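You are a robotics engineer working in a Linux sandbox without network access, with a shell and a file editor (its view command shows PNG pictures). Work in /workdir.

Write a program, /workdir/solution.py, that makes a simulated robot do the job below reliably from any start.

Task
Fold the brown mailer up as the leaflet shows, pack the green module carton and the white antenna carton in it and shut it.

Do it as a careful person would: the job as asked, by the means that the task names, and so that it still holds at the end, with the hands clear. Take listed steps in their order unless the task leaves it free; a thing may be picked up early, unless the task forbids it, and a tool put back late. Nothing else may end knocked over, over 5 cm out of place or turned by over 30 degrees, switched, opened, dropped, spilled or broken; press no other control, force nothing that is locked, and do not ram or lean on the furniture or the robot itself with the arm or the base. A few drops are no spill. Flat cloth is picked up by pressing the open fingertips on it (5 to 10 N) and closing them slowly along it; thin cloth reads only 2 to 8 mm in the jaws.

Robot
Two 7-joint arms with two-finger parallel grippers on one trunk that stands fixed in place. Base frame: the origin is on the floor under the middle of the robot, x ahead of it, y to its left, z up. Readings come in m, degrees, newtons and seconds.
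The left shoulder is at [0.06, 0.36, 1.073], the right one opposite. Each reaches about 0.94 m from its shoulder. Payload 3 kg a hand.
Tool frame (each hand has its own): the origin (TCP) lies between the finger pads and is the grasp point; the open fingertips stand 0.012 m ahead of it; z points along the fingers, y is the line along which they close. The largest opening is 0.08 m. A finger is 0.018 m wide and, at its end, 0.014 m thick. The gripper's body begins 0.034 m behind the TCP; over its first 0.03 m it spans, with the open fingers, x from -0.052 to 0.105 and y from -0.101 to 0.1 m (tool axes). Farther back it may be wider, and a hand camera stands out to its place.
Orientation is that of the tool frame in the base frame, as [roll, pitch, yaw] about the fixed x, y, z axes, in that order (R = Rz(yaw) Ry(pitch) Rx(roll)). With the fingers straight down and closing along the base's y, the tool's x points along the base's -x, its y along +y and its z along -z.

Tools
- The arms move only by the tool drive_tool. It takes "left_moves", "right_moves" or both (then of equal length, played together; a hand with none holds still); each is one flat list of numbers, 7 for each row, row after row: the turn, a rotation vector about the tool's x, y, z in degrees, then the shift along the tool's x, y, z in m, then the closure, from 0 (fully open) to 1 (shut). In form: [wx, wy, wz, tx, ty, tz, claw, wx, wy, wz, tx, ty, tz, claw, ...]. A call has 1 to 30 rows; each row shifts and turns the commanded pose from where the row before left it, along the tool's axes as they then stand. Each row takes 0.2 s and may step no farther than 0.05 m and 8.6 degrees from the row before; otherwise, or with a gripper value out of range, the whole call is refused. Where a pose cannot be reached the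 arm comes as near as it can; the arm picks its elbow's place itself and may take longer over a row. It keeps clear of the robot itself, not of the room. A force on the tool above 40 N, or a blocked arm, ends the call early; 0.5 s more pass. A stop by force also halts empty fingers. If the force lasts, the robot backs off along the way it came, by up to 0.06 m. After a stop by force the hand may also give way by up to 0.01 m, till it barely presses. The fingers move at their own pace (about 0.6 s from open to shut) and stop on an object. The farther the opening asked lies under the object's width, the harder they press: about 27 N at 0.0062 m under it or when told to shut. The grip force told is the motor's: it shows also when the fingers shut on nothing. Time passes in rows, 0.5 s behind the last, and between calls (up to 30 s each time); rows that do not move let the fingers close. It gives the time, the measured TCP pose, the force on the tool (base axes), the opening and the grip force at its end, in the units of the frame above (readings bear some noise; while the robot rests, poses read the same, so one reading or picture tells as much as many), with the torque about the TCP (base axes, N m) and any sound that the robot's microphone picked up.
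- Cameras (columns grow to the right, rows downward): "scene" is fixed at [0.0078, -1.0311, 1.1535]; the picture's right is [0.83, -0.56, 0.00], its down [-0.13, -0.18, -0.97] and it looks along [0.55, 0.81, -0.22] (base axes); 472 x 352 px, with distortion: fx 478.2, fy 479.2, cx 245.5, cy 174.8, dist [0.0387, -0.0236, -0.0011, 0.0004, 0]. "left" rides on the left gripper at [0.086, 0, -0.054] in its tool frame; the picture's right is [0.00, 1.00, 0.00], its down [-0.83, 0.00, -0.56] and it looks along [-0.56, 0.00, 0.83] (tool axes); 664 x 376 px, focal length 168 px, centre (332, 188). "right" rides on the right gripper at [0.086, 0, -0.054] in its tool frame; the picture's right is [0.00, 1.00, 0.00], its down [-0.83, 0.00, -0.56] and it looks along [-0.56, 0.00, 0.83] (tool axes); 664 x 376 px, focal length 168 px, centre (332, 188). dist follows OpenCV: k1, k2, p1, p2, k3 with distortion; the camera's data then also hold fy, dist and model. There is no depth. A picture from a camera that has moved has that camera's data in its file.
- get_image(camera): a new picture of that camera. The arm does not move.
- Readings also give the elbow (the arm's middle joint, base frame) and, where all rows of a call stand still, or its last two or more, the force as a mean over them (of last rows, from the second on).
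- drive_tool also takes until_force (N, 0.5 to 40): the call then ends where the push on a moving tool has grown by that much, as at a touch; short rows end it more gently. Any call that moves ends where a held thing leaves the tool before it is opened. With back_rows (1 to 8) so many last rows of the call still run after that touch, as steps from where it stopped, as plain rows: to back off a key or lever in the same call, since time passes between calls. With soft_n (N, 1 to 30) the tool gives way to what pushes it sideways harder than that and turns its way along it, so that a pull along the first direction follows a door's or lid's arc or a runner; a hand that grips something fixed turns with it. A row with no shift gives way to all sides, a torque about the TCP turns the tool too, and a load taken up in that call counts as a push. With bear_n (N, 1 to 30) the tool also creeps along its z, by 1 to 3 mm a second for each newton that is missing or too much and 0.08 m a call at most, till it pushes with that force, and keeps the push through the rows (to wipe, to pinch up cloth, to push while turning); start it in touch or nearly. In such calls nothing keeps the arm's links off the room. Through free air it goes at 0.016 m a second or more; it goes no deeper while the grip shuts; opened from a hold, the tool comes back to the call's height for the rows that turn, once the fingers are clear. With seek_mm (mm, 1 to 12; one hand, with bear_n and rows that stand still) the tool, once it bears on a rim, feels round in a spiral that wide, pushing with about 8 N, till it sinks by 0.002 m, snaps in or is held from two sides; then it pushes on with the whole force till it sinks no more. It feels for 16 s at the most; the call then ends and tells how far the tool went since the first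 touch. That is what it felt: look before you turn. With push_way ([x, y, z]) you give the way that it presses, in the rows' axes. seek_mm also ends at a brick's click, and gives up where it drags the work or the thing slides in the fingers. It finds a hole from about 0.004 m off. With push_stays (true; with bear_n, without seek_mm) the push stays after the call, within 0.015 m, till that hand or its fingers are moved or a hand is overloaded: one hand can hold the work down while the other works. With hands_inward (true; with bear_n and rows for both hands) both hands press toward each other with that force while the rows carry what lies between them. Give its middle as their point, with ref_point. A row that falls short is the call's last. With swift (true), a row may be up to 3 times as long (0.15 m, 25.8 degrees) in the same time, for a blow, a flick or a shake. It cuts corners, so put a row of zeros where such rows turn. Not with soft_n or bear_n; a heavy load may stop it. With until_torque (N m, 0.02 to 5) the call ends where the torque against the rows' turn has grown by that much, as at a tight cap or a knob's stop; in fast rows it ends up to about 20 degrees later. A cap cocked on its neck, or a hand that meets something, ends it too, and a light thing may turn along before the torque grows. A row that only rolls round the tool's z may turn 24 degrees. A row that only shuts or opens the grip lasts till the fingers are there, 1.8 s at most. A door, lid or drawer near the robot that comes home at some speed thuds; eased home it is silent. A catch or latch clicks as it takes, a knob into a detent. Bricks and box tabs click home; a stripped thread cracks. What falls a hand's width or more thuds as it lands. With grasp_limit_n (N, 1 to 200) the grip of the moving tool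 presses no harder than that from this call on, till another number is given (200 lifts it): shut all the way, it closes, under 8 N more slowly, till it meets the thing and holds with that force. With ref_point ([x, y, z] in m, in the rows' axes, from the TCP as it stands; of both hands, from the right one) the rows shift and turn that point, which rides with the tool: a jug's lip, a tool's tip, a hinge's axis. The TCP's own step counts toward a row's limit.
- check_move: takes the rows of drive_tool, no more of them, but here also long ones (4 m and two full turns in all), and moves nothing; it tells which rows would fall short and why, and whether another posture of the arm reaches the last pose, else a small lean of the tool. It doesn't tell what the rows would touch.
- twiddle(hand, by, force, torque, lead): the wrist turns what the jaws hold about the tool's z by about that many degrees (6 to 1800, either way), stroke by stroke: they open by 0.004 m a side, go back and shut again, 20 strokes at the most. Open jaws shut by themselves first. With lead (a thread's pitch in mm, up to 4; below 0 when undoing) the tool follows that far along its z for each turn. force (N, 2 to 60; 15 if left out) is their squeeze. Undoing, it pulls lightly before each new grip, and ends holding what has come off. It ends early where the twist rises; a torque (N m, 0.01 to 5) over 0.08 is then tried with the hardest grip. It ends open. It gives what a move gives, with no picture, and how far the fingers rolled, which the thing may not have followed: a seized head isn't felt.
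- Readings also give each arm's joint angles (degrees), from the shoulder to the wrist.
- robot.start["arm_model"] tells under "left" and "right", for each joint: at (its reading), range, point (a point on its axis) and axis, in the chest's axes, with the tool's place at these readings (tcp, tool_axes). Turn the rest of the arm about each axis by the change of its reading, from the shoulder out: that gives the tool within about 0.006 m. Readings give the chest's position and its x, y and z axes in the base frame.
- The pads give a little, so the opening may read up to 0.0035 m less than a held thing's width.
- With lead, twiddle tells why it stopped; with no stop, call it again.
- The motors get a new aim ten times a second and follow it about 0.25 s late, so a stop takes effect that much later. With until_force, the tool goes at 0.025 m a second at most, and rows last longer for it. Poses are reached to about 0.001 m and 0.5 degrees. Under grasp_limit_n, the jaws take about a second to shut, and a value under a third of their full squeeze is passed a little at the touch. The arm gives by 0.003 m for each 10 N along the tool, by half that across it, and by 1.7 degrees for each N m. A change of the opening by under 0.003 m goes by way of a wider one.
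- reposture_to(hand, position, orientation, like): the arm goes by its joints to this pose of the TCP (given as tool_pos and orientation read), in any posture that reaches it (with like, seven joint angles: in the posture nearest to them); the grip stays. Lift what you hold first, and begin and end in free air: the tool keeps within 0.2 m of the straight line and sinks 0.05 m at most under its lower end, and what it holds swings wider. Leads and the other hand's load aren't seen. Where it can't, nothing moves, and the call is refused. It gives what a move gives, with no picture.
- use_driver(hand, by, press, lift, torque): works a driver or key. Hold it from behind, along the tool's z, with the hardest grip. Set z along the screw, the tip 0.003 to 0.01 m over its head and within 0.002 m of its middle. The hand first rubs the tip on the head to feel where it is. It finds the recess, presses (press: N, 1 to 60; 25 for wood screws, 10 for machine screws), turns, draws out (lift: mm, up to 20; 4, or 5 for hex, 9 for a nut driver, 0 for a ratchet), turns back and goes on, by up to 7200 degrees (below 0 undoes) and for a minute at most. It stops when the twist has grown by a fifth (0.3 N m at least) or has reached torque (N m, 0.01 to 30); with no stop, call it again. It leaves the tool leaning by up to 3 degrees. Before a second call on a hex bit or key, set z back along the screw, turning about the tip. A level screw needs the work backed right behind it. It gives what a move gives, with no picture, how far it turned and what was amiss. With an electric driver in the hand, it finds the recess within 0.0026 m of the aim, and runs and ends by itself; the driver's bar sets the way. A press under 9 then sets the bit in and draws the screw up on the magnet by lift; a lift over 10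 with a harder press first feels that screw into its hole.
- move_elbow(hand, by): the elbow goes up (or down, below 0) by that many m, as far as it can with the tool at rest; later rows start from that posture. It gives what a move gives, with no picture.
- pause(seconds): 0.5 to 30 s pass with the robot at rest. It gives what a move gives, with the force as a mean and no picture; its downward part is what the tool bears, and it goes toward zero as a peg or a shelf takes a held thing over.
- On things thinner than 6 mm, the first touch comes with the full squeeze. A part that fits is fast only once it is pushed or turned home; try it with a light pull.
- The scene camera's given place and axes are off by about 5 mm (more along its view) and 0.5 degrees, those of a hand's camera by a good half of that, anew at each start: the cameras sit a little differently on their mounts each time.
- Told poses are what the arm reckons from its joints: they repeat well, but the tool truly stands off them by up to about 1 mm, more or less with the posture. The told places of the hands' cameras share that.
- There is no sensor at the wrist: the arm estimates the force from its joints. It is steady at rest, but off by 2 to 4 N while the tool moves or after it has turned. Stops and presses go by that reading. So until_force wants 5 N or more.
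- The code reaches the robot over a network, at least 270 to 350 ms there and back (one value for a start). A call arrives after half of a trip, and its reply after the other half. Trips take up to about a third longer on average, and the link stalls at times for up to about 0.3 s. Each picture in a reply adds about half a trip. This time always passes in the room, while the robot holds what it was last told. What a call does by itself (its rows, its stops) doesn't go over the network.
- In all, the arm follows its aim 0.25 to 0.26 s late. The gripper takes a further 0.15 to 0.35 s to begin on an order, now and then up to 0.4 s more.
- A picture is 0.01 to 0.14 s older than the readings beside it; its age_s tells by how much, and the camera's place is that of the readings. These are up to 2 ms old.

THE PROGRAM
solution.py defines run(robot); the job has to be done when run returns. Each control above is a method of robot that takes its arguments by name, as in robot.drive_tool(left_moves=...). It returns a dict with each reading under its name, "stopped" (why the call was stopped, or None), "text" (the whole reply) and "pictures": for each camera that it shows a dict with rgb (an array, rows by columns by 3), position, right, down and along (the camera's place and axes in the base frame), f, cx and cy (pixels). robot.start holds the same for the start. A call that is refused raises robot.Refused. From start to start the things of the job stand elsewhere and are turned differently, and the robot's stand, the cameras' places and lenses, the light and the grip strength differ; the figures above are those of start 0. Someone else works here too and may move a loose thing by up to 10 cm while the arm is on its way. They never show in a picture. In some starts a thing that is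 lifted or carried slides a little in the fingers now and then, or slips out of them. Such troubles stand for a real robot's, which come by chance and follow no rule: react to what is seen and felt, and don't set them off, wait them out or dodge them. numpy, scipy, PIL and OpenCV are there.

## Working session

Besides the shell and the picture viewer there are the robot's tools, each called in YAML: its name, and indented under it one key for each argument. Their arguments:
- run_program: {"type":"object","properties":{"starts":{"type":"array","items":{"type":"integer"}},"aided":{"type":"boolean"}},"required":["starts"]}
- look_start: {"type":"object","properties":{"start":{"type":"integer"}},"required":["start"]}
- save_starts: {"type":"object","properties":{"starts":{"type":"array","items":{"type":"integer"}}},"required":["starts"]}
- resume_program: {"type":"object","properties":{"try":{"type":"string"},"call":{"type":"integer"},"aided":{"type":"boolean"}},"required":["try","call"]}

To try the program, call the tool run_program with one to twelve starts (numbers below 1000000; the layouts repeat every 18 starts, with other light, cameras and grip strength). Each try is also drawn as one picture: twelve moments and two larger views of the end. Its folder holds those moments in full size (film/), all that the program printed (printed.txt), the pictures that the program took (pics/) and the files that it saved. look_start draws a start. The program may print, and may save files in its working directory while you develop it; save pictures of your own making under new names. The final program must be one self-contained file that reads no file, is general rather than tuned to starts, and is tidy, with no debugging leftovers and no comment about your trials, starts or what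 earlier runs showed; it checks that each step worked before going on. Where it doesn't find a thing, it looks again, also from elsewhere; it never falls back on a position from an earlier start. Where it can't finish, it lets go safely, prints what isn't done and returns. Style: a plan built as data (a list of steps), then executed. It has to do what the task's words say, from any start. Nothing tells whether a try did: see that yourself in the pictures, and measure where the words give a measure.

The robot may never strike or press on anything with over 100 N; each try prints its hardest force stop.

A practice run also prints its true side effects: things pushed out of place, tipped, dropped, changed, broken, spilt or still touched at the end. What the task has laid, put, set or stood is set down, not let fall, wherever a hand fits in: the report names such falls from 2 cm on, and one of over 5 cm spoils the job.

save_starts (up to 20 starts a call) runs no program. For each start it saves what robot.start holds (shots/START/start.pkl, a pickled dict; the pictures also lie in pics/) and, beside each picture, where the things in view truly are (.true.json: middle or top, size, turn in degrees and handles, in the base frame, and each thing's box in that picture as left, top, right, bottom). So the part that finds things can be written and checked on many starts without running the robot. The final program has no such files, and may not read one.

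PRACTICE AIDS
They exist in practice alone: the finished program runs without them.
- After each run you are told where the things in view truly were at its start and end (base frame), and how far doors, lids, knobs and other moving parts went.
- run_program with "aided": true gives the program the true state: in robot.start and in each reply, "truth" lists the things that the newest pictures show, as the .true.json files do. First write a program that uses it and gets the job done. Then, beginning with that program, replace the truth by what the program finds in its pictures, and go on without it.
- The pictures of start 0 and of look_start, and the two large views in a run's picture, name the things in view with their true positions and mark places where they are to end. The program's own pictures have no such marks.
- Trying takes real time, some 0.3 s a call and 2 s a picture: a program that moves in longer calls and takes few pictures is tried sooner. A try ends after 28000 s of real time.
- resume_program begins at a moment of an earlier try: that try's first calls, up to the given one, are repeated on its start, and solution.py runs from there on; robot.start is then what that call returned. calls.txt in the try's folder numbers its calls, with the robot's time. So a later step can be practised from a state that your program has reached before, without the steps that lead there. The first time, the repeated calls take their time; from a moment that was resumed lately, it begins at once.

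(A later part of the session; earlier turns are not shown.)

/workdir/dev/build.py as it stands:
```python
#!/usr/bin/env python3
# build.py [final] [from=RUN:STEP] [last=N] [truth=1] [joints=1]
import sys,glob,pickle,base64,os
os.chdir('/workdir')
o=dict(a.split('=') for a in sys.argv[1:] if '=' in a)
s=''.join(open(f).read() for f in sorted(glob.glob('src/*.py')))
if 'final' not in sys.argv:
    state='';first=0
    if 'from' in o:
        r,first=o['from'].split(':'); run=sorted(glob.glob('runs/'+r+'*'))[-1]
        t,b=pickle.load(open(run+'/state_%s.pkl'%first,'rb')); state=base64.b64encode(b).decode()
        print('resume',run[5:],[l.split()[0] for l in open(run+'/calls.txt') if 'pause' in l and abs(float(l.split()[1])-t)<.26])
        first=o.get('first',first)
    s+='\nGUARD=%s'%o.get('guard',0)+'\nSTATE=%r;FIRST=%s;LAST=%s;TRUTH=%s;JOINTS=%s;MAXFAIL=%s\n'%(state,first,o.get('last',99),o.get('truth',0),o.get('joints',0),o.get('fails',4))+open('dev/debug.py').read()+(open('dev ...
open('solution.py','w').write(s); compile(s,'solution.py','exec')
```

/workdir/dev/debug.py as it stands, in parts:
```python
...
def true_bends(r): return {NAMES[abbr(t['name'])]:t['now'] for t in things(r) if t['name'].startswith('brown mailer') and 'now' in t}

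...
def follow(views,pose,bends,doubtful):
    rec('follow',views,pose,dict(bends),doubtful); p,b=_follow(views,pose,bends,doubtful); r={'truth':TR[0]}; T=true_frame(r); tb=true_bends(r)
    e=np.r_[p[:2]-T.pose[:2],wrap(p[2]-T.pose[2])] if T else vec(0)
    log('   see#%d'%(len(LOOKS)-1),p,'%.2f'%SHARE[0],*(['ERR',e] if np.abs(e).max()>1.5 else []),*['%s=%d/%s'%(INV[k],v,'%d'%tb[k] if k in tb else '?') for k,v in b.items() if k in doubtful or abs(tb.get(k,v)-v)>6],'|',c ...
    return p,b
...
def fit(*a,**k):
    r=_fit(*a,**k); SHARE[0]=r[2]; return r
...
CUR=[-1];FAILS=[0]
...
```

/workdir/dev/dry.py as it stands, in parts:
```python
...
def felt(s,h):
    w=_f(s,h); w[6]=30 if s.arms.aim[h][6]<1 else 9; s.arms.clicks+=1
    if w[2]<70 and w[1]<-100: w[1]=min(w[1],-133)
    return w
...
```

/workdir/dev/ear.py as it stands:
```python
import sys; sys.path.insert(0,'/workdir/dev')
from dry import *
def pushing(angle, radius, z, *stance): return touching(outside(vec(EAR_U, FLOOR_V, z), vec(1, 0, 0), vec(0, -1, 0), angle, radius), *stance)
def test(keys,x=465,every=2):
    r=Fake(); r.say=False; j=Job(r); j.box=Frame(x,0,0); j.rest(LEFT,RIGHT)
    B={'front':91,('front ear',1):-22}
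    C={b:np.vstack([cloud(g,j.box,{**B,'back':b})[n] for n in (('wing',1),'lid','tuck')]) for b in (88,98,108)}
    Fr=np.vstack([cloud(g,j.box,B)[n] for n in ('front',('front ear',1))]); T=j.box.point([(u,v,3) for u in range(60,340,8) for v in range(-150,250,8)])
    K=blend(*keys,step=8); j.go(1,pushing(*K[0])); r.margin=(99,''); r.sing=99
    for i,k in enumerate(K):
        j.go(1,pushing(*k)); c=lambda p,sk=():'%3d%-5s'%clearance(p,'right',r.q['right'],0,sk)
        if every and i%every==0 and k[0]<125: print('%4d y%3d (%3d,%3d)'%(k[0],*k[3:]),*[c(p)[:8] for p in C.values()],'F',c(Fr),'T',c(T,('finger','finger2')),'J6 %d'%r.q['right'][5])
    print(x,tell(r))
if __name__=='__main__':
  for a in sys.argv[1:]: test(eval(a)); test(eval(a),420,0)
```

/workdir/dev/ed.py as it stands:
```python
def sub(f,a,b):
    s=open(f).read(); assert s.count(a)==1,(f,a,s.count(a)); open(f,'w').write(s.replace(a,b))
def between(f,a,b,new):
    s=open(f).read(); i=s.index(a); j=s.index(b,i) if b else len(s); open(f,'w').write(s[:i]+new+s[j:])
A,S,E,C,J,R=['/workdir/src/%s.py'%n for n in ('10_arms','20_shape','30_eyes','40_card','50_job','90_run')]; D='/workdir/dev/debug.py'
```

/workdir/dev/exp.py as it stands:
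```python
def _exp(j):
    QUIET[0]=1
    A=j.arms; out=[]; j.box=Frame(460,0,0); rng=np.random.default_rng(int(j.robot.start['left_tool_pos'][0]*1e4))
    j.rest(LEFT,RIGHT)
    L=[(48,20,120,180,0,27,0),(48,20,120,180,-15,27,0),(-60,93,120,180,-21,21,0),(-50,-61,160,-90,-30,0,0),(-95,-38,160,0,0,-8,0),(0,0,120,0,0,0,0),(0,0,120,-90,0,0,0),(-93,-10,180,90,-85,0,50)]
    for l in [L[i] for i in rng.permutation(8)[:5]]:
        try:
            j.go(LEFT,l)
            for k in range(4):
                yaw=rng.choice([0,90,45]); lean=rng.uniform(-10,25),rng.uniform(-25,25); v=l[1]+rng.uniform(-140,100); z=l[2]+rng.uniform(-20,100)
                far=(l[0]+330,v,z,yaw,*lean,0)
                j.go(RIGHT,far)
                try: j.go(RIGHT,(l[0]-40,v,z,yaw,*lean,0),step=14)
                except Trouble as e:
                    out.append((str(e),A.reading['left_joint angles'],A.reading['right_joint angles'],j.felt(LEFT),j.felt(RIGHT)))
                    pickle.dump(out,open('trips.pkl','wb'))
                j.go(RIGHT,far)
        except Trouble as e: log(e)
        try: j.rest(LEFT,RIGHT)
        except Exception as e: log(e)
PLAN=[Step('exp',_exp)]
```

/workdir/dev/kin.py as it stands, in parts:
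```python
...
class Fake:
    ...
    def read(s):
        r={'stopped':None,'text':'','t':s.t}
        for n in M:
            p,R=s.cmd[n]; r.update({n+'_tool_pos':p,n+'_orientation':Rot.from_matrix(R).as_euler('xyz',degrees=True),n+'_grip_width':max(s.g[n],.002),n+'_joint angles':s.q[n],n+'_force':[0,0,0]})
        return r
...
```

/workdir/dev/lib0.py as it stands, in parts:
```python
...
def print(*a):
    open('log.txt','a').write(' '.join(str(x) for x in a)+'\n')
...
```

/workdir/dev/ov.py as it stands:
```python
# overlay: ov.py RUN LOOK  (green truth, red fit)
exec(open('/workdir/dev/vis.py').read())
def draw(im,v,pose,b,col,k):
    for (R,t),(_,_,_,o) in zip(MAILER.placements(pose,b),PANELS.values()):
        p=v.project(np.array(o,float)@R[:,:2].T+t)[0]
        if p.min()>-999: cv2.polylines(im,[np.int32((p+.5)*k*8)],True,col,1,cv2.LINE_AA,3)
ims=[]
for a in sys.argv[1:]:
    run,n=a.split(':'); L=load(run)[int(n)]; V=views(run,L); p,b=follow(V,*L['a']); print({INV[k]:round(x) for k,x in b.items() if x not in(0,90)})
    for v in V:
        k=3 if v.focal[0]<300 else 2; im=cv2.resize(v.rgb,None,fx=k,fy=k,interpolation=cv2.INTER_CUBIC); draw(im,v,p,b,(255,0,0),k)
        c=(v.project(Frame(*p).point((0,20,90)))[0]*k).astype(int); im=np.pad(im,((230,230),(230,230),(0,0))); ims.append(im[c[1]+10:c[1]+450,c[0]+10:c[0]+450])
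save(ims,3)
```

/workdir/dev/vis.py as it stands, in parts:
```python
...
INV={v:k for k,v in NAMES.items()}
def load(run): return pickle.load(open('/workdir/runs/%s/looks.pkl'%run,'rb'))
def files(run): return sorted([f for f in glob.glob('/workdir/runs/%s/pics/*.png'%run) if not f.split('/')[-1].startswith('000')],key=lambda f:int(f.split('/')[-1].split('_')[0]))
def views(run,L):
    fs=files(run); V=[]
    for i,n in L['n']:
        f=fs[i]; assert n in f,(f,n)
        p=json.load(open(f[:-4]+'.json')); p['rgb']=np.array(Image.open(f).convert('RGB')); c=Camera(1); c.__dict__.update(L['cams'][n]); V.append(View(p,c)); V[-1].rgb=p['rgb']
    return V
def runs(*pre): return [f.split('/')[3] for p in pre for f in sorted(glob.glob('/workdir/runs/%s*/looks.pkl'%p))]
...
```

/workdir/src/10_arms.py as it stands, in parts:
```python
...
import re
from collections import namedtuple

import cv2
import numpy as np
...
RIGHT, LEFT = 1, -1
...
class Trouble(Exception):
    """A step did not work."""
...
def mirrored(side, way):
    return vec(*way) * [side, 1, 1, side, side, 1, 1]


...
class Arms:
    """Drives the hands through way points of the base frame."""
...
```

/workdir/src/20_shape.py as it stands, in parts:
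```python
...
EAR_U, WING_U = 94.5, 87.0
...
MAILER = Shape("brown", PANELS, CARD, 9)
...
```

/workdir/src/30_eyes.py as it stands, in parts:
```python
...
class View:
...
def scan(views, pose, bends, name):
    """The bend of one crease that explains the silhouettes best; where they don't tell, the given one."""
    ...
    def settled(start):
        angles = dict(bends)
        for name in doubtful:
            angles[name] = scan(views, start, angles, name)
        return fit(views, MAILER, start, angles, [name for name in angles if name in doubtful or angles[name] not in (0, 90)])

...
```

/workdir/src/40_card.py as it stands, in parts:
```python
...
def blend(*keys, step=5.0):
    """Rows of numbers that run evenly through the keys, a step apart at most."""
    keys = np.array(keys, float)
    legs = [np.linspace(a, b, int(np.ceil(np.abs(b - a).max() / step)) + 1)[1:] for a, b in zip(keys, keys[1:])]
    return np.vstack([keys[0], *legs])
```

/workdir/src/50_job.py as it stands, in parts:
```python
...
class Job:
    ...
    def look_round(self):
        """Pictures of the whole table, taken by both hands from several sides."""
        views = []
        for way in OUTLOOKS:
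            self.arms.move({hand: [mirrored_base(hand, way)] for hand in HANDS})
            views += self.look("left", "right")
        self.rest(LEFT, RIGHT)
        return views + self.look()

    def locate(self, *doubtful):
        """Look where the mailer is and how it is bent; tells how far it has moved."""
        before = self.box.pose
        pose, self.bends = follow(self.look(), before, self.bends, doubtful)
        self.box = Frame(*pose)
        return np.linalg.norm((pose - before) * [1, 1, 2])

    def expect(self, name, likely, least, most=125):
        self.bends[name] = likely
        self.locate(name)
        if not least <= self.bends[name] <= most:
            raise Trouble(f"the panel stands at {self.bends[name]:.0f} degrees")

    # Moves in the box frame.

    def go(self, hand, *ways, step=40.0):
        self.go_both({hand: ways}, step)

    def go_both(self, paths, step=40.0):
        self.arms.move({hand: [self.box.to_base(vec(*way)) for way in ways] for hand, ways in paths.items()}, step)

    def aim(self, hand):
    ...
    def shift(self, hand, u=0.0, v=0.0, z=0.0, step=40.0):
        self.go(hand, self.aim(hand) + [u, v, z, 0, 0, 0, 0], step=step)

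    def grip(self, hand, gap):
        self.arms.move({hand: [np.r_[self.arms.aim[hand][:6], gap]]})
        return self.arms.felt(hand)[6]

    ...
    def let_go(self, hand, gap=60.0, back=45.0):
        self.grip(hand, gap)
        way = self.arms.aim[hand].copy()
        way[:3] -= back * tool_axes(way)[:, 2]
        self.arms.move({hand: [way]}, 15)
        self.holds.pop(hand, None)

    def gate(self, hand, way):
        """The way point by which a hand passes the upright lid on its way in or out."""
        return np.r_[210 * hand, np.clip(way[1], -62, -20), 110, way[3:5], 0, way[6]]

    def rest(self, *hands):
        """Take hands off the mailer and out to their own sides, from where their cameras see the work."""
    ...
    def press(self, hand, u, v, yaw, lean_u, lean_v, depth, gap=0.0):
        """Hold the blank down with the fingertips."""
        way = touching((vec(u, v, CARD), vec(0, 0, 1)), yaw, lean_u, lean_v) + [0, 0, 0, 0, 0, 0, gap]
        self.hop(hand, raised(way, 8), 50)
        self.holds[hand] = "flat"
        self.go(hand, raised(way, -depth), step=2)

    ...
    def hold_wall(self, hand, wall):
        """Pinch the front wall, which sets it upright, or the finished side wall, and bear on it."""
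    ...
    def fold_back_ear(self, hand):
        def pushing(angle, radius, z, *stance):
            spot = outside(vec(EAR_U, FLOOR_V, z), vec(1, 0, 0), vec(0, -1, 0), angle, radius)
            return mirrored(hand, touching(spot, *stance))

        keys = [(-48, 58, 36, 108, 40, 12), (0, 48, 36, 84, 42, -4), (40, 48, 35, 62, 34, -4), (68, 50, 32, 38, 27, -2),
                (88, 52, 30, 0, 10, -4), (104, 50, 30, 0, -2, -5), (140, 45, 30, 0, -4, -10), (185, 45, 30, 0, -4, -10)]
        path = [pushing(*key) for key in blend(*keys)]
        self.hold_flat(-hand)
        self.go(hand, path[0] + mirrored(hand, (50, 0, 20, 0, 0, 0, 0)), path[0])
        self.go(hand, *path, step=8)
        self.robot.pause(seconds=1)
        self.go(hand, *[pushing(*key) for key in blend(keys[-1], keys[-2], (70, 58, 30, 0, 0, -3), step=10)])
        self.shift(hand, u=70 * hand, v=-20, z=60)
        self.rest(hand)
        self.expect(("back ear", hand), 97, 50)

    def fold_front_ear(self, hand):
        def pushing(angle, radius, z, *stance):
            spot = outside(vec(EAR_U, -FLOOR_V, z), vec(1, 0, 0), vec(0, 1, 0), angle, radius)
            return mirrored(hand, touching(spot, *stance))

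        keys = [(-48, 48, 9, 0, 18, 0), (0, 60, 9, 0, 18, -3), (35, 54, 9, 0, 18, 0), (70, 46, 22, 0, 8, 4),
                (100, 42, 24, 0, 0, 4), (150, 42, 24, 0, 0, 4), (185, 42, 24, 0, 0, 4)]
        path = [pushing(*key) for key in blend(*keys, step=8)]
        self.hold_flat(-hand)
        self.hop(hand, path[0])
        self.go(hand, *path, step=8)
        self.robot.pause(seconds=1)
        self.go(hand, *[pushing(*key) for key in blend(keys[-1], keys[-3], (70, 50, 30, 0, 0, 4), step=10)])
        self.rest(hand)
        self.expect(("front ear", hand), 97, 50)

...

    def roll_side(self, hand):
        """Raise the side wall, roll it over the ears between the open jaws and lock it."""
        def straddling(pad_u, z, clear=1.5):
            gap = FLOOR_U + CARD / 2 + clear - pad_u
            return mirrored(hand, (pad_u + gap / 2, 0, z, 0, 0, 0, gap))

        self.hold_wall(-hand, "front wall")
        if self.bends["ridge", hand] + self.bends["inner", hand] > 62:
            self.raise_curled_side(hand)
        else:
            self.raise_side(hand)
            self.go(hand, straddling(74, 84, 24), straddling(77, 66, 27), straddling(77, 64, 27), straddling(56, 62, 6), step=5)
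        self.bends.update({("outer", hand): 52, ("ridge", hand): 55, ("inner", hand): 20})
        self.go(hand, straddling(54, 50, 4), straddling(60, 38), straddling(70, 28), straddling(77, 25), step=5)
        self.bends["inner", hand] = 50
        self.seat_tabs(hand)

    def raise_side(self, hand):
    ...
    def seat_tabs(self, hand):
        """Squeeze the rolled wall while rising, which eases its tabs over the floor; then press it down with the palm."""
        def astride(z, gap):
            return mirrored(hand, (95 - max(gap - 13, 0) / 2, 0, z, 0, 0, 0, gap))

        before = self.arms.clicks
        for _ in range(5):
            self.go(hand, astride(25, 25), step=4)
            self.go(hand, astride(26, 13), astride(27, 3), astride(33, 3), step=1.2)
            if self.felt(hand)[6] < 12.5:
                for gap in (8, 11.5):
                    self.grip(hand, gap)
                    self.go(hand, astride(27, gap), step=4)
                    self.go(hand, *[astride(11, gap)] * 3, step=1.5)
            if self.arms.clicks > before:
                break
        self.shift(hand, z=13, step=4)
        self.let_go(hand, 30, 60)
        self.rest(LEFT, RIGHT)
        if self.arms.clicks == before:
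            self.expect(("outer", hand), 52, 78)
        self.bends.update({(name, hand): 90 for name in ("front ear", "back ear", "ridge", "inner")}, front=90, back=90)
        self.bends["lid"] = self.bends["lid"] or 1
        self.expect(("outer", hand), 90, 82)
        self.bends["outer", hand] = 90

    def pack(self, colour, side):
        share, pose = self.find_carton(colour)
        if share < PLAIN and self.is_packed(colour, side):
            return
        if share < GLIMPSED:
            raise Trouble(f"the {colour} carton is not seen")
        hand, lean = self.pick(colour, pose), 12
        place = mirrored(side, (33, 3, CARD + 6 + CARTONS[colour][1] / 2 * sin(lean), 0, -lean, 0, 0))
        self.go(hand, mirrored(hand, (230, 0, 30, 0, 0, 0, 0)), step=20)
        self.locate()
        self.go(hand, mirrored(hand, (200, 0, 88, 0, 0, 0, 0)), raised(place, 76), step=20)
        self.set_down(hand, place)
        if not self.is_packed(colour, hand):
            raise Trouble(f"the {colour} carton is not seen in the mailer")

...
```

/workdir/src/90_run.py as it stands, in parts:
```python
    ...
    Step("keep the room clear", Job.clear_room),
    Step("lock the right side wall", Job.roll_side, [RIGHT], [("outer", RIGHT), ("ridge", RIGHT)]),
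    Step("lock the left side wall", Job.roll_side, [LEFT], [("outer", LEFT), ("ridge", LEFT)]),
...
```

View /workdir/pics/m.png

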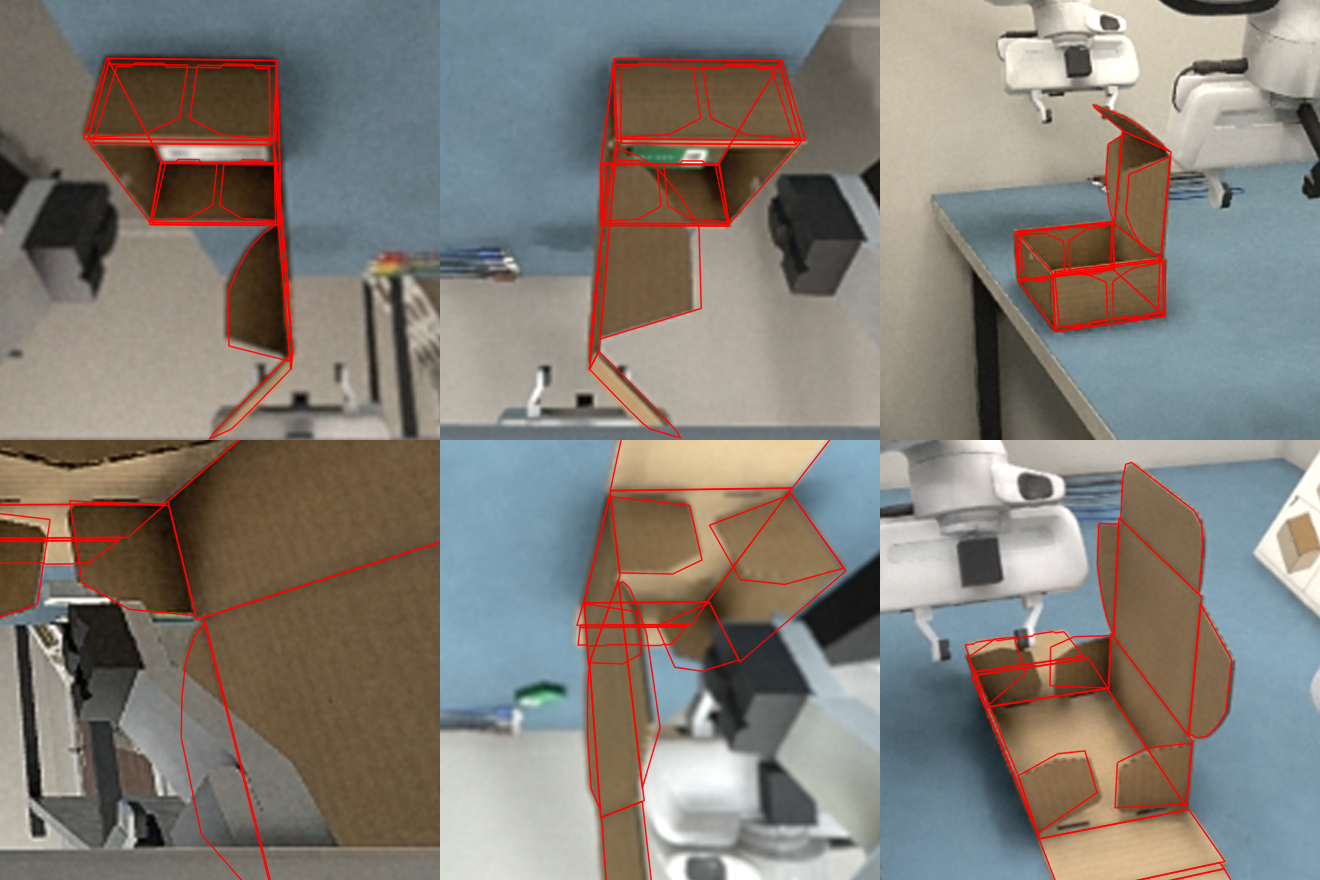

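```bash
cd /workdir && python3 dev/ear.py "[(-48, 58, 36, 108, 40, 12), (0, 49, 36, 84, 42, -4), (42, 49, 36, 76, 42, -4), (5, 52, 36, 72, 42, -4), (45, 50, 35, 60, 40, -4), (70, 47, 32, 40, 33, -3),(88, 47, 30, 6, 14, -4), (104, 47, 30, 0, -2, -5), (140, 45, 30, 0, -4, -10)]" | tail -12
python3 - <<'E'
exec(open('dev/ed.py').read())
between(J,'        keys = [(-48, 58, 36, 108','        path = [pushing(*key) for key in blend(*keys)]\n        self.hold_flat','''        # The push bends the back wall forward; easing off once lets it spring back before the wrist passes the wing.
        keys = [(-48, 58, 36, 108, 40, 12), (0, 49, 36, 84, 42, -4), (42, 49, 36, 76, 42, -4), (5, 52, 36, 72, 42, -4),
                (45, 50, 35, 60, 40, -4), (70, 47, 32, 40, 33, -3), (88, 47, 30, 6, 14, -4), (104, 47, 30, 0, -2, -5),
                (140, 45, 30, 0, -4, -10), (185, 45, 30, 0, -4, -10)]
''')
sub(J,'self.expect(("back ear", hand), 97, 50)','self.expect_square(("back ear", hand), 40)')
sub(J,'self.expect(("front ear", hand), 97, 50)','self.expect_square(("front ear", hand), 40)')
between(J,'    def expect(self','    # Moves in the box','''    def expect(self, name, likely, least):
        """Check by sight that a crease is bent far enough."""
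        self.bends[name] = likely
        self.locate(name)
        if self.bends[name] < least:
            raise Trouble(f"the panel stands at {self.bends[name]:.0f} degrees")

    def expect_square(self, name, least):
        self.expect(name, 92, least)
        self.bends[name] = 90

''')
between(J,'    def roll_side','        def straddling','''    def lock_side(self, hand):
        """Roll a side wall over the ears and seat its tabs; only when they are locked does it stay upright."""
        if self.bends["outer", hand] < 78:
            self.hold_wall(-hand, "front wall")
            self.roll_side(hand)
            self.seat_tabs(hand)
            self.rest(LEFT, RIGHT)
            self.expect(("outer", hand), 90, 78)
        self.bends.update({(name, hand): 90 for name in ("outer", "ridge", "inner")}, front=90, back=90)
        self.bends["lid"] = self.bends["lid"] or 1
        self.locate()

    def roll_side(self, hand):
''')
between(J,'''        before = self.arms.clicks
        for _ in range(5):''','    def pack(','''        def press(gap, z):
            self.grip(hand, gap)
            with suppress(Trouble):
                self.go(hand, astride(27, gap), step=4)
                self.go(hand, *[astride(z, gap)] * 3, step=1.5)

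        before = self.arms.clicks
        for z in (13, 12, 11, 10, 10):
            self.go(hand, astride(25, 25), step=4)
            self.go(hand, astride(26, 13), astride(27, 3), astride(32, 3), step=1.2)
            if self.felt(hand)[6] < 12.5:
                press(8, z)
                press(11.5, z)
            if self.arms.clicks > before:
                self.bends.update({(name, hand): 90 for name in ("outer", "ridge", "inner")})
                break
        self.shift(hand, z=13, step=4)
        self.let_go(hand, 30, 60)

''')
sub(A,'from collections import namedtuple\n','from collections import namedtuple\nfrom contextlib import suppress\n')
s=open(R).read().replace('Job.roll_side','Job.lock_side'); open(R,'w').write(s)
sub(J,'''        self.rest(LEFT, RIGHT)
        self.expect(("wing", hand), 95, 75)''','''        self.rest(LEFT, RIGHT)
        in_line = mirrored(hand, (WING_U - 10, -70, 150, 0, 0, 0, 80))
        self.go(hand, self.gate(hand, in_line), in_line)
        self.expect_square(("wing", hand), 78)
        self.rest(hand)''')
open('dev/exp.py','w').write('''
_move=Arms.move
def move(s,paths,step=40.):
    if CUR[0] in (8,10) and step==8 and len(paths)==1:
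        (h,W),=paths.items()
        for i in range(0,len(W),5): _move(s,{h:W[i:i+5]},step)
    else: _move(s,paths,step)
Arms.move=move
''')
E
python3 dev/dry.py 420 470; python3 dev/build.py from=067_start25:8 exp fails=5
```

```text
  12 y 72 ( 42, -4)  30body2  24body2  19body2 F  53body  T  14cam   J6 38
  13 y 69 ( 41, -4)  29body2  23body2  16body2 F  53body  T  16cam   J6 38
  29 y 64 ( 40, -4)  31body2  23body2  15body2 F  40body  T  18cam   J6 36
  45 y 60 ( 40, -4)  32body2  22body2  12body2 F  31body  T  21cam   J6 35
  57 y 50 ( 36, -3)  28body2  15body2   1body2 F  34body  T  23body  J6 31
  70 y 40 ( 33, -3)  24j7     10j7     -6body2 F  34body  T  21body  J6 27
  77 y 26 ( 25, -3)  15j7     -4j7    -15j7    F  37cam   T  29body  J6 20
  84 y 12 ( 17, -3)  12j7    -14j7    -35j7    F  25cam   T  40body  J6 13
  96 y  3 (  6, -4)  16j7    -12j7    -40j7    F  23cam   T  61body  J6 9
 111 y  0 ( -2, -6)  20j7     -9j7    -44j7    F  25cam   T  69body  J6 12
465 34rJ4
420 27rJ4 s6
420.0 808 4:11rJ4 s4 | 5:16lJ7 | 6:29rJ7 | 7:12rJ4 | 8:14rJ4 s6 | 9:8rJ4 | 10:14lJ4 s6 | 11:8lJ4 | 12:17rJ4 | 14:7lJ4 | 15:7rJ4 | 16:12lJ4 | 17:12rJ4 | 18:10lJ4 s6 | 19:6rJ4 s6 | 20:6lJ4 s6 | 21:11rJ4 | 22:9rJ4
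470.0 806 4:16rJ4 | 5:18lJ7 | 6:27rJ7 | 7:20rJ4 | 8:22rJ4 | 9:14rJ4 | 10:22lJ4 | 11:14lJ4 | 12:25rJ4 | 14:15lJ4 | 15:15rJ4 | 16:21lJ4 | 17:21rJ4 | 18:18lJ4 | 19:14rJ4 | 20:14lJ4 | 21:19rJ4 | 22:17rJ4
resume 067_start25 ['129']
```

resume_program:
  try: "067_start25"
  call: 129
  aided: true

```text
start 25: the program ran to its end; ended at 1559 s after 577 calls; force stops 0; side effects: none; picture: runs/068_start25/film.png
truly, at the start (base frame, m): brown mailer middle [0.639, -0.016, 0.741], turned 59.0 degrees; green module carton middle [0.729, 0.291, 0.749], turned 126.0 degrees; brown mailer inside top [0.635, -0.014, 0.743], turned 59.0 degrees; white antenna carton middle [0.777, -0.305, 0.749], turned -127.0 degrees; brown mailer left front ear middle [0.655, -0.168, 0.741], turned to -0.0 degrees (shut 90.0, open 0.0); brown mailer right lid wing middle [0.535, 0.174, 0.741], turned to 0.0 degrees (shut 90.0, open 0.0); brown mailer left inner wall middle [0.537, -0.187, 0.741], turned to 0.0 degrees (shut 90.0, open 0.0); brown mailer left wall top middle [0.555, -0.158, 0.741], turned to 0.0 degrees (shut 90.0, open 0.0); brown mailer left outer wall middle [0.573, -0.128, 0.741], turned to 0.0 degrees (shut 90.0, open 0.0); brown mailer right back ear middle [0.622, 0.136, 0.741], turned to 0.0 degrees (shut 90.0, open 0.0); brown mailer front wall middle [0.718, -0.063, 0.741], turned to 0.0 degrees (shut 90.0, open 0.0); brown mailer lid middle [0.48, 0.078, 0.741], turned to 0.0 degrees (shut 90.0, open 0.0); brown mailer tuck flap middle [0.404, 0.123, 0.741], turned to -0.0 degrees (shut 90.0, open 0.0); brown mailer right wall top middle [0.722, 0.126, 0.741], turned to 0.0 degrees (shut 90.0, open 0.0); brown mailer right inner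 wall middle [0.74, 0.156, 0.741], turned to 0.0 degrees (shut 90.0, open 0.0); brown mailer right outer wall middle [0.705, 0.096, 0.741], turned to 0.0 degrees (shut 90.0, open 0.0)
truly, at the end (base frame, m): brown mailer right wall top middle [0.472, -0.114, 0.805], turned to 86.9 degrees (shut 90.0, open 0.0); blue test plug middle [0.709, 0.405, 0.746], turned 90.0 degrees; brown mailer right outer wall middle [0.472, -0.117, 0.773], turned to 89.6 degrees (shut 90.0, open 0.0); brown mailer right inner wall middle [0.471, -0.11, 0.774], turned to 92.4 degrees (shut 90.0, open 0.0); brown mailer left wall top middle [0.468, 0.077, 0.805], turned to 88.4 degrees (shut 90.0, open 0.0); brown mailer left outer wall middle [0.468, 0.08, 0.773], turned to 89.6 degrees (shut 90.0, open 0.0); brown mailer left inner wall middle [0.468, 0.073, 0.774], turned to 90.9 degrees (shut 90.0, open 0.0); brown mailer lid middle [0.47, -0.018, 0.802], turned to 91.0 degrees (shut 90.0, open 0.0); brown mailer back wall middle [0.531, -0.017, 0.773], turned to 91.2 degrees (shut 90.0, open 0.0); red test plug middle [0.709, -0.55, 0.746], turned 90.0 degrees; blue test lead middle [0.83, 0.425, 0.743]; brown mailer front wall middle [0.408, -0.019, 0.773], turned to 89.2 degrees (shut 90.0, open 0.0); grey test lead middle [0.83, 0.485, 0.743]; black test lead middle [0.83, 0.545, 0.743]; red test lead middle [0.831, -0.57, 0.743]; brown test lead middle [0.83, 0.605, 0.743]
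truly, parts that move: brown mailer left front ear turns from 90 (shut) to 0 (open) degrees: -0 at the start, -49.8 to 172 on the way, 89.5 at the end; brown mailer right lid wing turns from 90 (shut) to 0 (open) degrees: 0 at the start, -1.9 to 170.1 on the way, 97.2 at the end; brown mailer left inner wall turns from 90 (shut) to 0 (open) degrees: 0 at the start, 0 to 108.7 on the way, 90.9 at the end; brown mailer left wall top turns from 90 (shut) to 0 (open) degrees: 0 at the start, -0.6 to 98.9 on the way, 88.4 at the end; brown mailer left outer wall turns from 90 (shut) to 0 (open) degrees: 0 at the start, -3.2 to 90.6 on the way, 89.6 at the end; brown mailer right back ear turns from 90 (shut) to 0 (open) degrees: 0 at the start, -42.1 to 172 on the way, 89.5 at the end; brown mailer front wall turns from 90 (shut) to 0 (open) degrees: 0 at the start, -3.7 to 153.7 on the way, 89.2 at the end; brown mailer lid turns from 90 (shut) to 0 (open) degrees: 0 at the start, -1.3 to 91 on the way, 91 at the end
Trouble in 'fold the left back ear': the panel stands at 5 degrees
Trouble in 'lock the right side wall': the panel stands at 47 degrees
Trouble in 'lock the left side wall': the panel stands at 52 degrees
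The mailer is folded, packed and shut.
```

```bash
cd /workdir && python3 dev/s.py; awk '/^STEP/{n=$2} n==8||n==10' runs/068_start25/log.txt | cut -c1-130 | grep -E "=|FAIL"| head -34; awk '/^STEP/{n=$2} n==14' runs/068_start25/log.txt | cut -c1-140 | grep -E " R |FAIL|see"| sed -n '7,28p'; grep -E "lw=[0-9]+/" runs/068_start25/log.txt | cut -c1-100
```

```text
== 068_start25 last 23 1559.2 08:24 
 [S10] 
  FAIL the panel stands at 5 degrees')
 [S14] #11 row=47/89 
  FAIL the panel stands at 47 degrees')
 [S15] #15 low=52/89 
  FAIL the panel stands at 52 degrees')
 [S15] #18 lwt=64/88 liw=49/90 [S16] among#23 True [S17] among#27 True [S19] #30 rlw=120/97 [S21] #33 llw=90/98 [S22] #36 l=99/91
319.4 R 121 116 36 108 40 12 0 | G=(729,291,749,126,0) W=(777,-305,749,-127,0) box=(467,-18,742,1,0) bw=90 lbe=-21 lfe=-26 rbe=-21
323.2 R 143 82 36 86 42 -2 0 | rbe=-6
325.1 R 146 61 36 80 42 -4 0 | rbe=15 rfe=-26
327.1 R 142 41 36 76 42 -4 0 err [0.2 0.5 1.4] | box=(467,-18,744,1,2) low=2 rbe=30 riw=2 row=-6 rwt=2
329.0 R 148 60 36 73 42 -4 0 | box=(467,-18,742,1,0) low=0 rbe=14 row=0
332.8 R 143 41 35 62 40 -4 0 | rbe=36
334.7 R 128 25 33 44 34 -3 0 | rbe=63 rlw=-2
336.5 R 118 18 31 21 22 -4 0 | bw=87 rbe=80
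338.4 R 106 13 30 3 6 -4 0 | bw=89 rbe=98
340.3 R 89 12 30 0 -3 -7 0 | fw=92 rbe=121
342.2 R 71 19 30 0 -4 -10 0 | bw=87 rbe=139
344.1 R 55 37 30 0 -4 -10 0 | bw=78 rbe=160
345.7 R 49 54 30 0 -4 -10 0 | bw=67 low=-3 rbe=172
351.2 R 131 13 30 0 0 -3 0 | bw=71 rbe=98
   see#0 [467.5 -16.3   1. ] 0.64 rbe=90/? lbe=-7/-21 | 
400.8 R 190 0 -2 90 22 0 66 err [-0.1 -0.1  7.4] | riw=0 rwt=0
410.1 L -134 103 36 -98 -41 6 0 | bw=78
412.0 L -143 82 36 -86 -42 -2 0 | bw=84 lbe=-2
413.9 L -146 61 36 -80 -42 -4 0 | lbe=16
416.5 L -142 41 36 -76 -42 -4 0 | lbe=39
418.4 L -148 60 36 -74 -42 -4 0 | lbe=17
422.2 L -143 41 35 -62 -40 -4 0 | lbe=36
424.1 L -128 25 33 -44 -34 -3 0 | bw=91 lbe=63 llw=-2
426.0 L -118 18 31 -21 -22 -4 0 | bw=88 lbe=79
427.9 L -106 13 30 -3 -6 -4 0 | lbe=98
429.8 L -89 12 30 0 3 -7 0 | bw=90 lbe=121
431.7 L -71 19 30 0 4 -10 0 | bw=87 lbe=140
433.6 L -55 37 30 0 4 -10 0 | bw=78 lbe=160
435.4 L -49 54 30 0 4 -10 0 | bw=65 lbe=172
440.9 L -131 13 30 0 0 -3 0 | bw=68 lbe=98
   see#2 [467.9 -17.6   1. ] 0.61 rfe=90/97 rbe=90/97 lbe=5/? | 
FAIL Trouble('the panel stands at 5 degrees') [[3, 6, -1, 136, 31, 42, -112], [5, 25, 15, 142, 66, 16, -137]]
   see#3 [468.1 -18.1   1. ] 0.73 bw=68/? rfe=90/97 rbe=90/97 lbe=101/97 | 
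   see#4 [468.1 -17.9   0.9] 0.65 rfe=90/97 rbe=90/97 | 
604.7 R 81 0 62 0 0 0 50 | bw=84 riw=16 rwt=81
607.6 R 89 0 25 0 0 0 24 err [-2.  -0.7  1. ] w25.1 | bw=86 rbe=90 rfe=92 riw=61 rwt=99
608.7 R 89 0 25 0 0 0 25 err [-1.5 -0.7  1. ] | 
612.1 R 95 0 32 0 0 0 3 err [-0.3 -0.2 -1.8] w8.9 | box=(467,-19,743,1,1) rfe=90 riw=110 rwt=70
614.5 R 95 0 32 0 0 0 8 err [ 0.  -0.3 -3.6] w8.9 | 
615.8 R 95 0 27 0 0 0 8 w8.9 | 
619.1 R 95 0 13 0 0 0 8 err [-0.1  0.5  6.6] w9.6 | box=(467,-19,741,1,0) riw=92 rwt=89 heard: click, click
621.2 R 95 0 13 0 0 0 12 err [0.2 0.4 7. ] | 
622.9 R 95 0 27 0 0 0 12 | 
626.2 R 95 0 13 0 0 0 12 err [-1.1  0.4  6.4] | 
627.9 R 95 0 26 0 0 0 12 | 
629.4 R 95 0 26 0 0 0 30 | 
631.0 R 95 0 86 0 0 0 30 | 
635.8 R 89 0 25 0 0 0 25 | 
639.2 R 95 0 32 0 0 0 3 err [-0.2  0.3 -1.7] w9.2 | box=(467,-19,744,1,1) rwt=87
641.5 R 95 0 32 0 0 0 8 err [ 0.1  0.3 -4.2] w9.2 | 
643.3 R 95 0 27 0 0 0 8 w9.6 | box=(467,-19,742,1,1)
646.6 R 95 0 13 0 0 0 8 err [-0.3  0.7  6.6] w9.6 | 
648.7 R 95 0 13 0 0 0 12 err [-0.1  0.4  7. ] | 
650.4 R 95 0 27 0 0 0 12 | 
653.9 R 95 0 13 0 0 0 12 err [-1.3  0.1  6.5] | 
655.6 R 89 0 25 0 0 0 25 | 
   see#30 [470.4 -20.    0.8] 0.80 l=-6/0 rlw=120/97 | 
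   see#31 [470.3 -19.8   0.9] 0.76 l=-6/0 rlw=90/97 | 
   see#32 [470.  -18.5   1.3] 0.71 l=-7/-1 rlw=90/97 llw=98/98 | 
   see#33 [470.4 -20.8   1.3] 0.69 ERR [ 0.6 -2.6  0.2] rlw=90/97 llw=90/98 | 
   see#34 [469.2 -18.6   0.9] 0.85 l=85/85 rlw=90/97 llw=90/98 | 
   see#35 [469.5 -18.8   0.8] 0.87 rlw=90/97 llw=90/98 | 
   see#36 [469.5 -18.7   0.9] 0.88 l=99/91 rlw=90/97 | 
```

```bash
cd /workdir && python3 - <<'E'
exec(open('dev/ed.py').read())
sub(J,'''        self.bends["inner", hand] = 50
        self.seat_tabs(hand)
''','''        self.bends["inner", hand] = 50
''')
E
ls runs/068_start25/pics | head -8; python3 - <<'E'
exec(open('/workdir/dev/vis.py').read())
run='068_start25'; print(len(files(run)), load(run)[-1]['n'], load(run)[11]['a'])
E
python3 dev/ov.py 068_start25:11 068_start25:2
```

```text
188_left.json
188_left.png
189_right.json
189_right.png
190_scene.json
190_scene.png
201_left.json
201_left.png
109 [(106, 'left'), (107, 'right'), (108, 'scene')] (array([467.1, -19.1,   1.2]), {'floor': 0.0, 'front': np.float64(75.80586958021894), 'back': np.float64(89.14595881073001), 'lid': 0.0, 'tuck': 0.0, ('front ear', 1): 90, ('back ear', 1): 90, ('wing', 1): 0.0, ('outer', 1): 90, ('ridge', 1): 90, ('inner', 1): 90, ('front ear', -1): 90, ('back ear', -1): 90, ('wing', -1): 0.0, ('outer', -1): 0.0, ('ridge', -1): 0.0, ('inner', -1): 0.0}, (('outer', 1),))
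{'fw': 92, 'bw': 85, 'row': 47}
{'fw': 72, 'bw': 68, 'lfe': -23, 'lbe': 5}
```

View /workdir/pics/m.png

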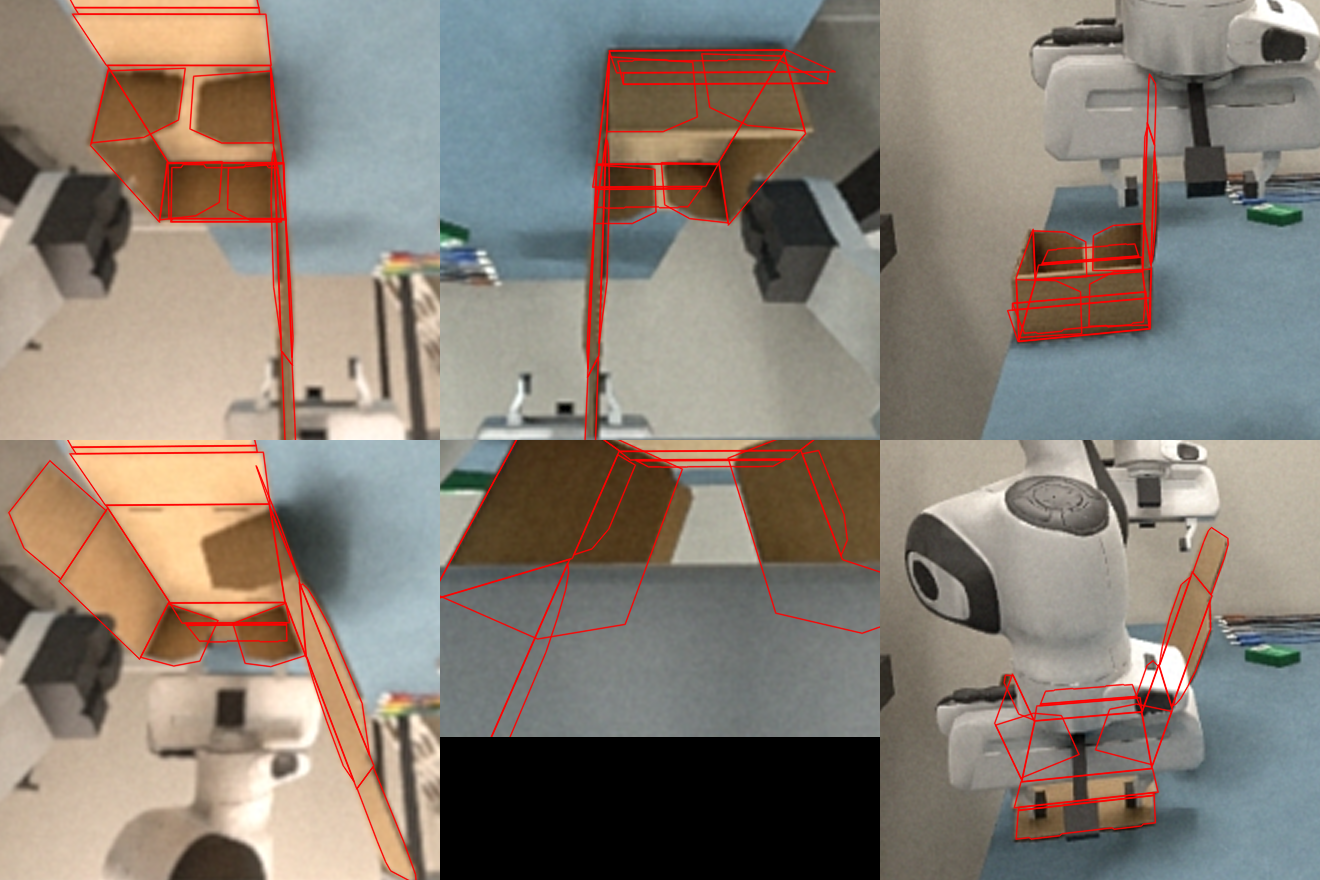

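```bash
cd /workdir && nproc && cat > dev/reg.py <<'E'
# offline regression of follow() on looks with doubtful panels: reg.py prefixes
exec(open('/workdir/dev/vis.py').read())
from multiprocessing import Pool
def one(a):
    run,i=a; L=load(run)[i]; V=views(run,L); tb=true_bends({'truth':L['truth']})
    try: p,b=follow(V,*L['a'])
    except Trouble: return [('lost',0,0,run,i)]
    return [(INV[k],b[k],tb.get(k,97 if 'ear' in k[0] else np.nan),run,i) for k in L['a'][2]]
cv2.setNumThreads(1)
jobs=[(r,i) for r in runs(*sys.argv[1:]) for i,L in enumerate(load(r)) if L['fn']=='follow' and L['a'][2]]
out={}
for k,a,t,run,i in sum(Pool(4).map(one,jobs),[]): out.setdefault(k,[]).append('%d/%d(%s:%d)'%(a,t,run[1:3]+'_'+run[9:],i) if abs(a-t)>13 else '.')
for k,v in out.items(): print(k,''.join(v))
E
python3 - <<'E'
exec(open('dev/ed.py').read())
between(E,'    def settled(start):','    best = settled(pose)','''    def settled(place):
        angles, loose = bends, [name for name in bends if name in doubtful or bends[name] not in (0, 90)]
        for _ in range(2 if doubtful else 1):
            angles = dict(angles)
            for name in doubtful:
                angles[name] = scan(views, place, {**angles, name: bends[name]}, name)
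            place, angles, share = fit(views, MAILER, place, angles, loose)
        return place, angles, share

''')
E
time OMP_NUM_THREADS=1 python3 dev/reg.py 066 067 068
```

```text
2
bw ..........................
fw ..........
rbe .........
rfe .........
lbe ...........
lfe ......67/97(67_32:18)..
row ..................48/89(68_25:12)
low ...32/51(66_33:23)...52/89(68_25:15)54/89(68_25:16).
tf .......
rlw .....72/96(67_33:38).70/101(67_33:41).71/101(67_33:44)..
llw ......
l ....103/90(66_24:40)..103/85(67_33:50)103/90(67_33:52)99/85(68_25:34).
lwt 115/55(66_33:23)91/55(66_33:25).
rwt ..69/29(67_25:27)72/28(67_25:29)74/28(67_25:31)......
real	0m52.326s
user	1m42.004s
sys	0m0.991s
```

```bash
cd /workdir && python3 - <<'E'
exec(open('dev/ed.py').read())
sub(J,'''            self.expect(("outer", hand), 90, 78)
''','')
sub(J,'''                self.bends.update({(name, hand): 90 for name in ("outer", "ridge", "inner")})
                break
        self.shift(hand, z=13, step=4)
        self.let_go(hand, 30, 60)
''','''                break
        self.shift(hand, z=13, step=4)
        self.let_go(hand, 30, 60)
        if self.arms.clicks == before:
            raise Trouble("the tabs have not clicked home")
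''')
E
python3 dev/dry.py 425; python3 dev/build.py fails=7
```

```text
425.0 760 4:11rJ4 s4 | 5:16lJ7 | 6:29rJ7 | 7:13rJ4 | 8:14rJ4 | 9:8rJ4 | 10:14lJ4 | 11:8lJ4 | 12:18rJ4 | 14:8lJ4 | 15:8rJ4 | 16:13lJ4 | 17:13rJ4 | 18:10lJ4 s6 | 19:7rJ4 s6 | 20:7lJ4 s6 | 21:12rJ4 | 22:10rJ4
```

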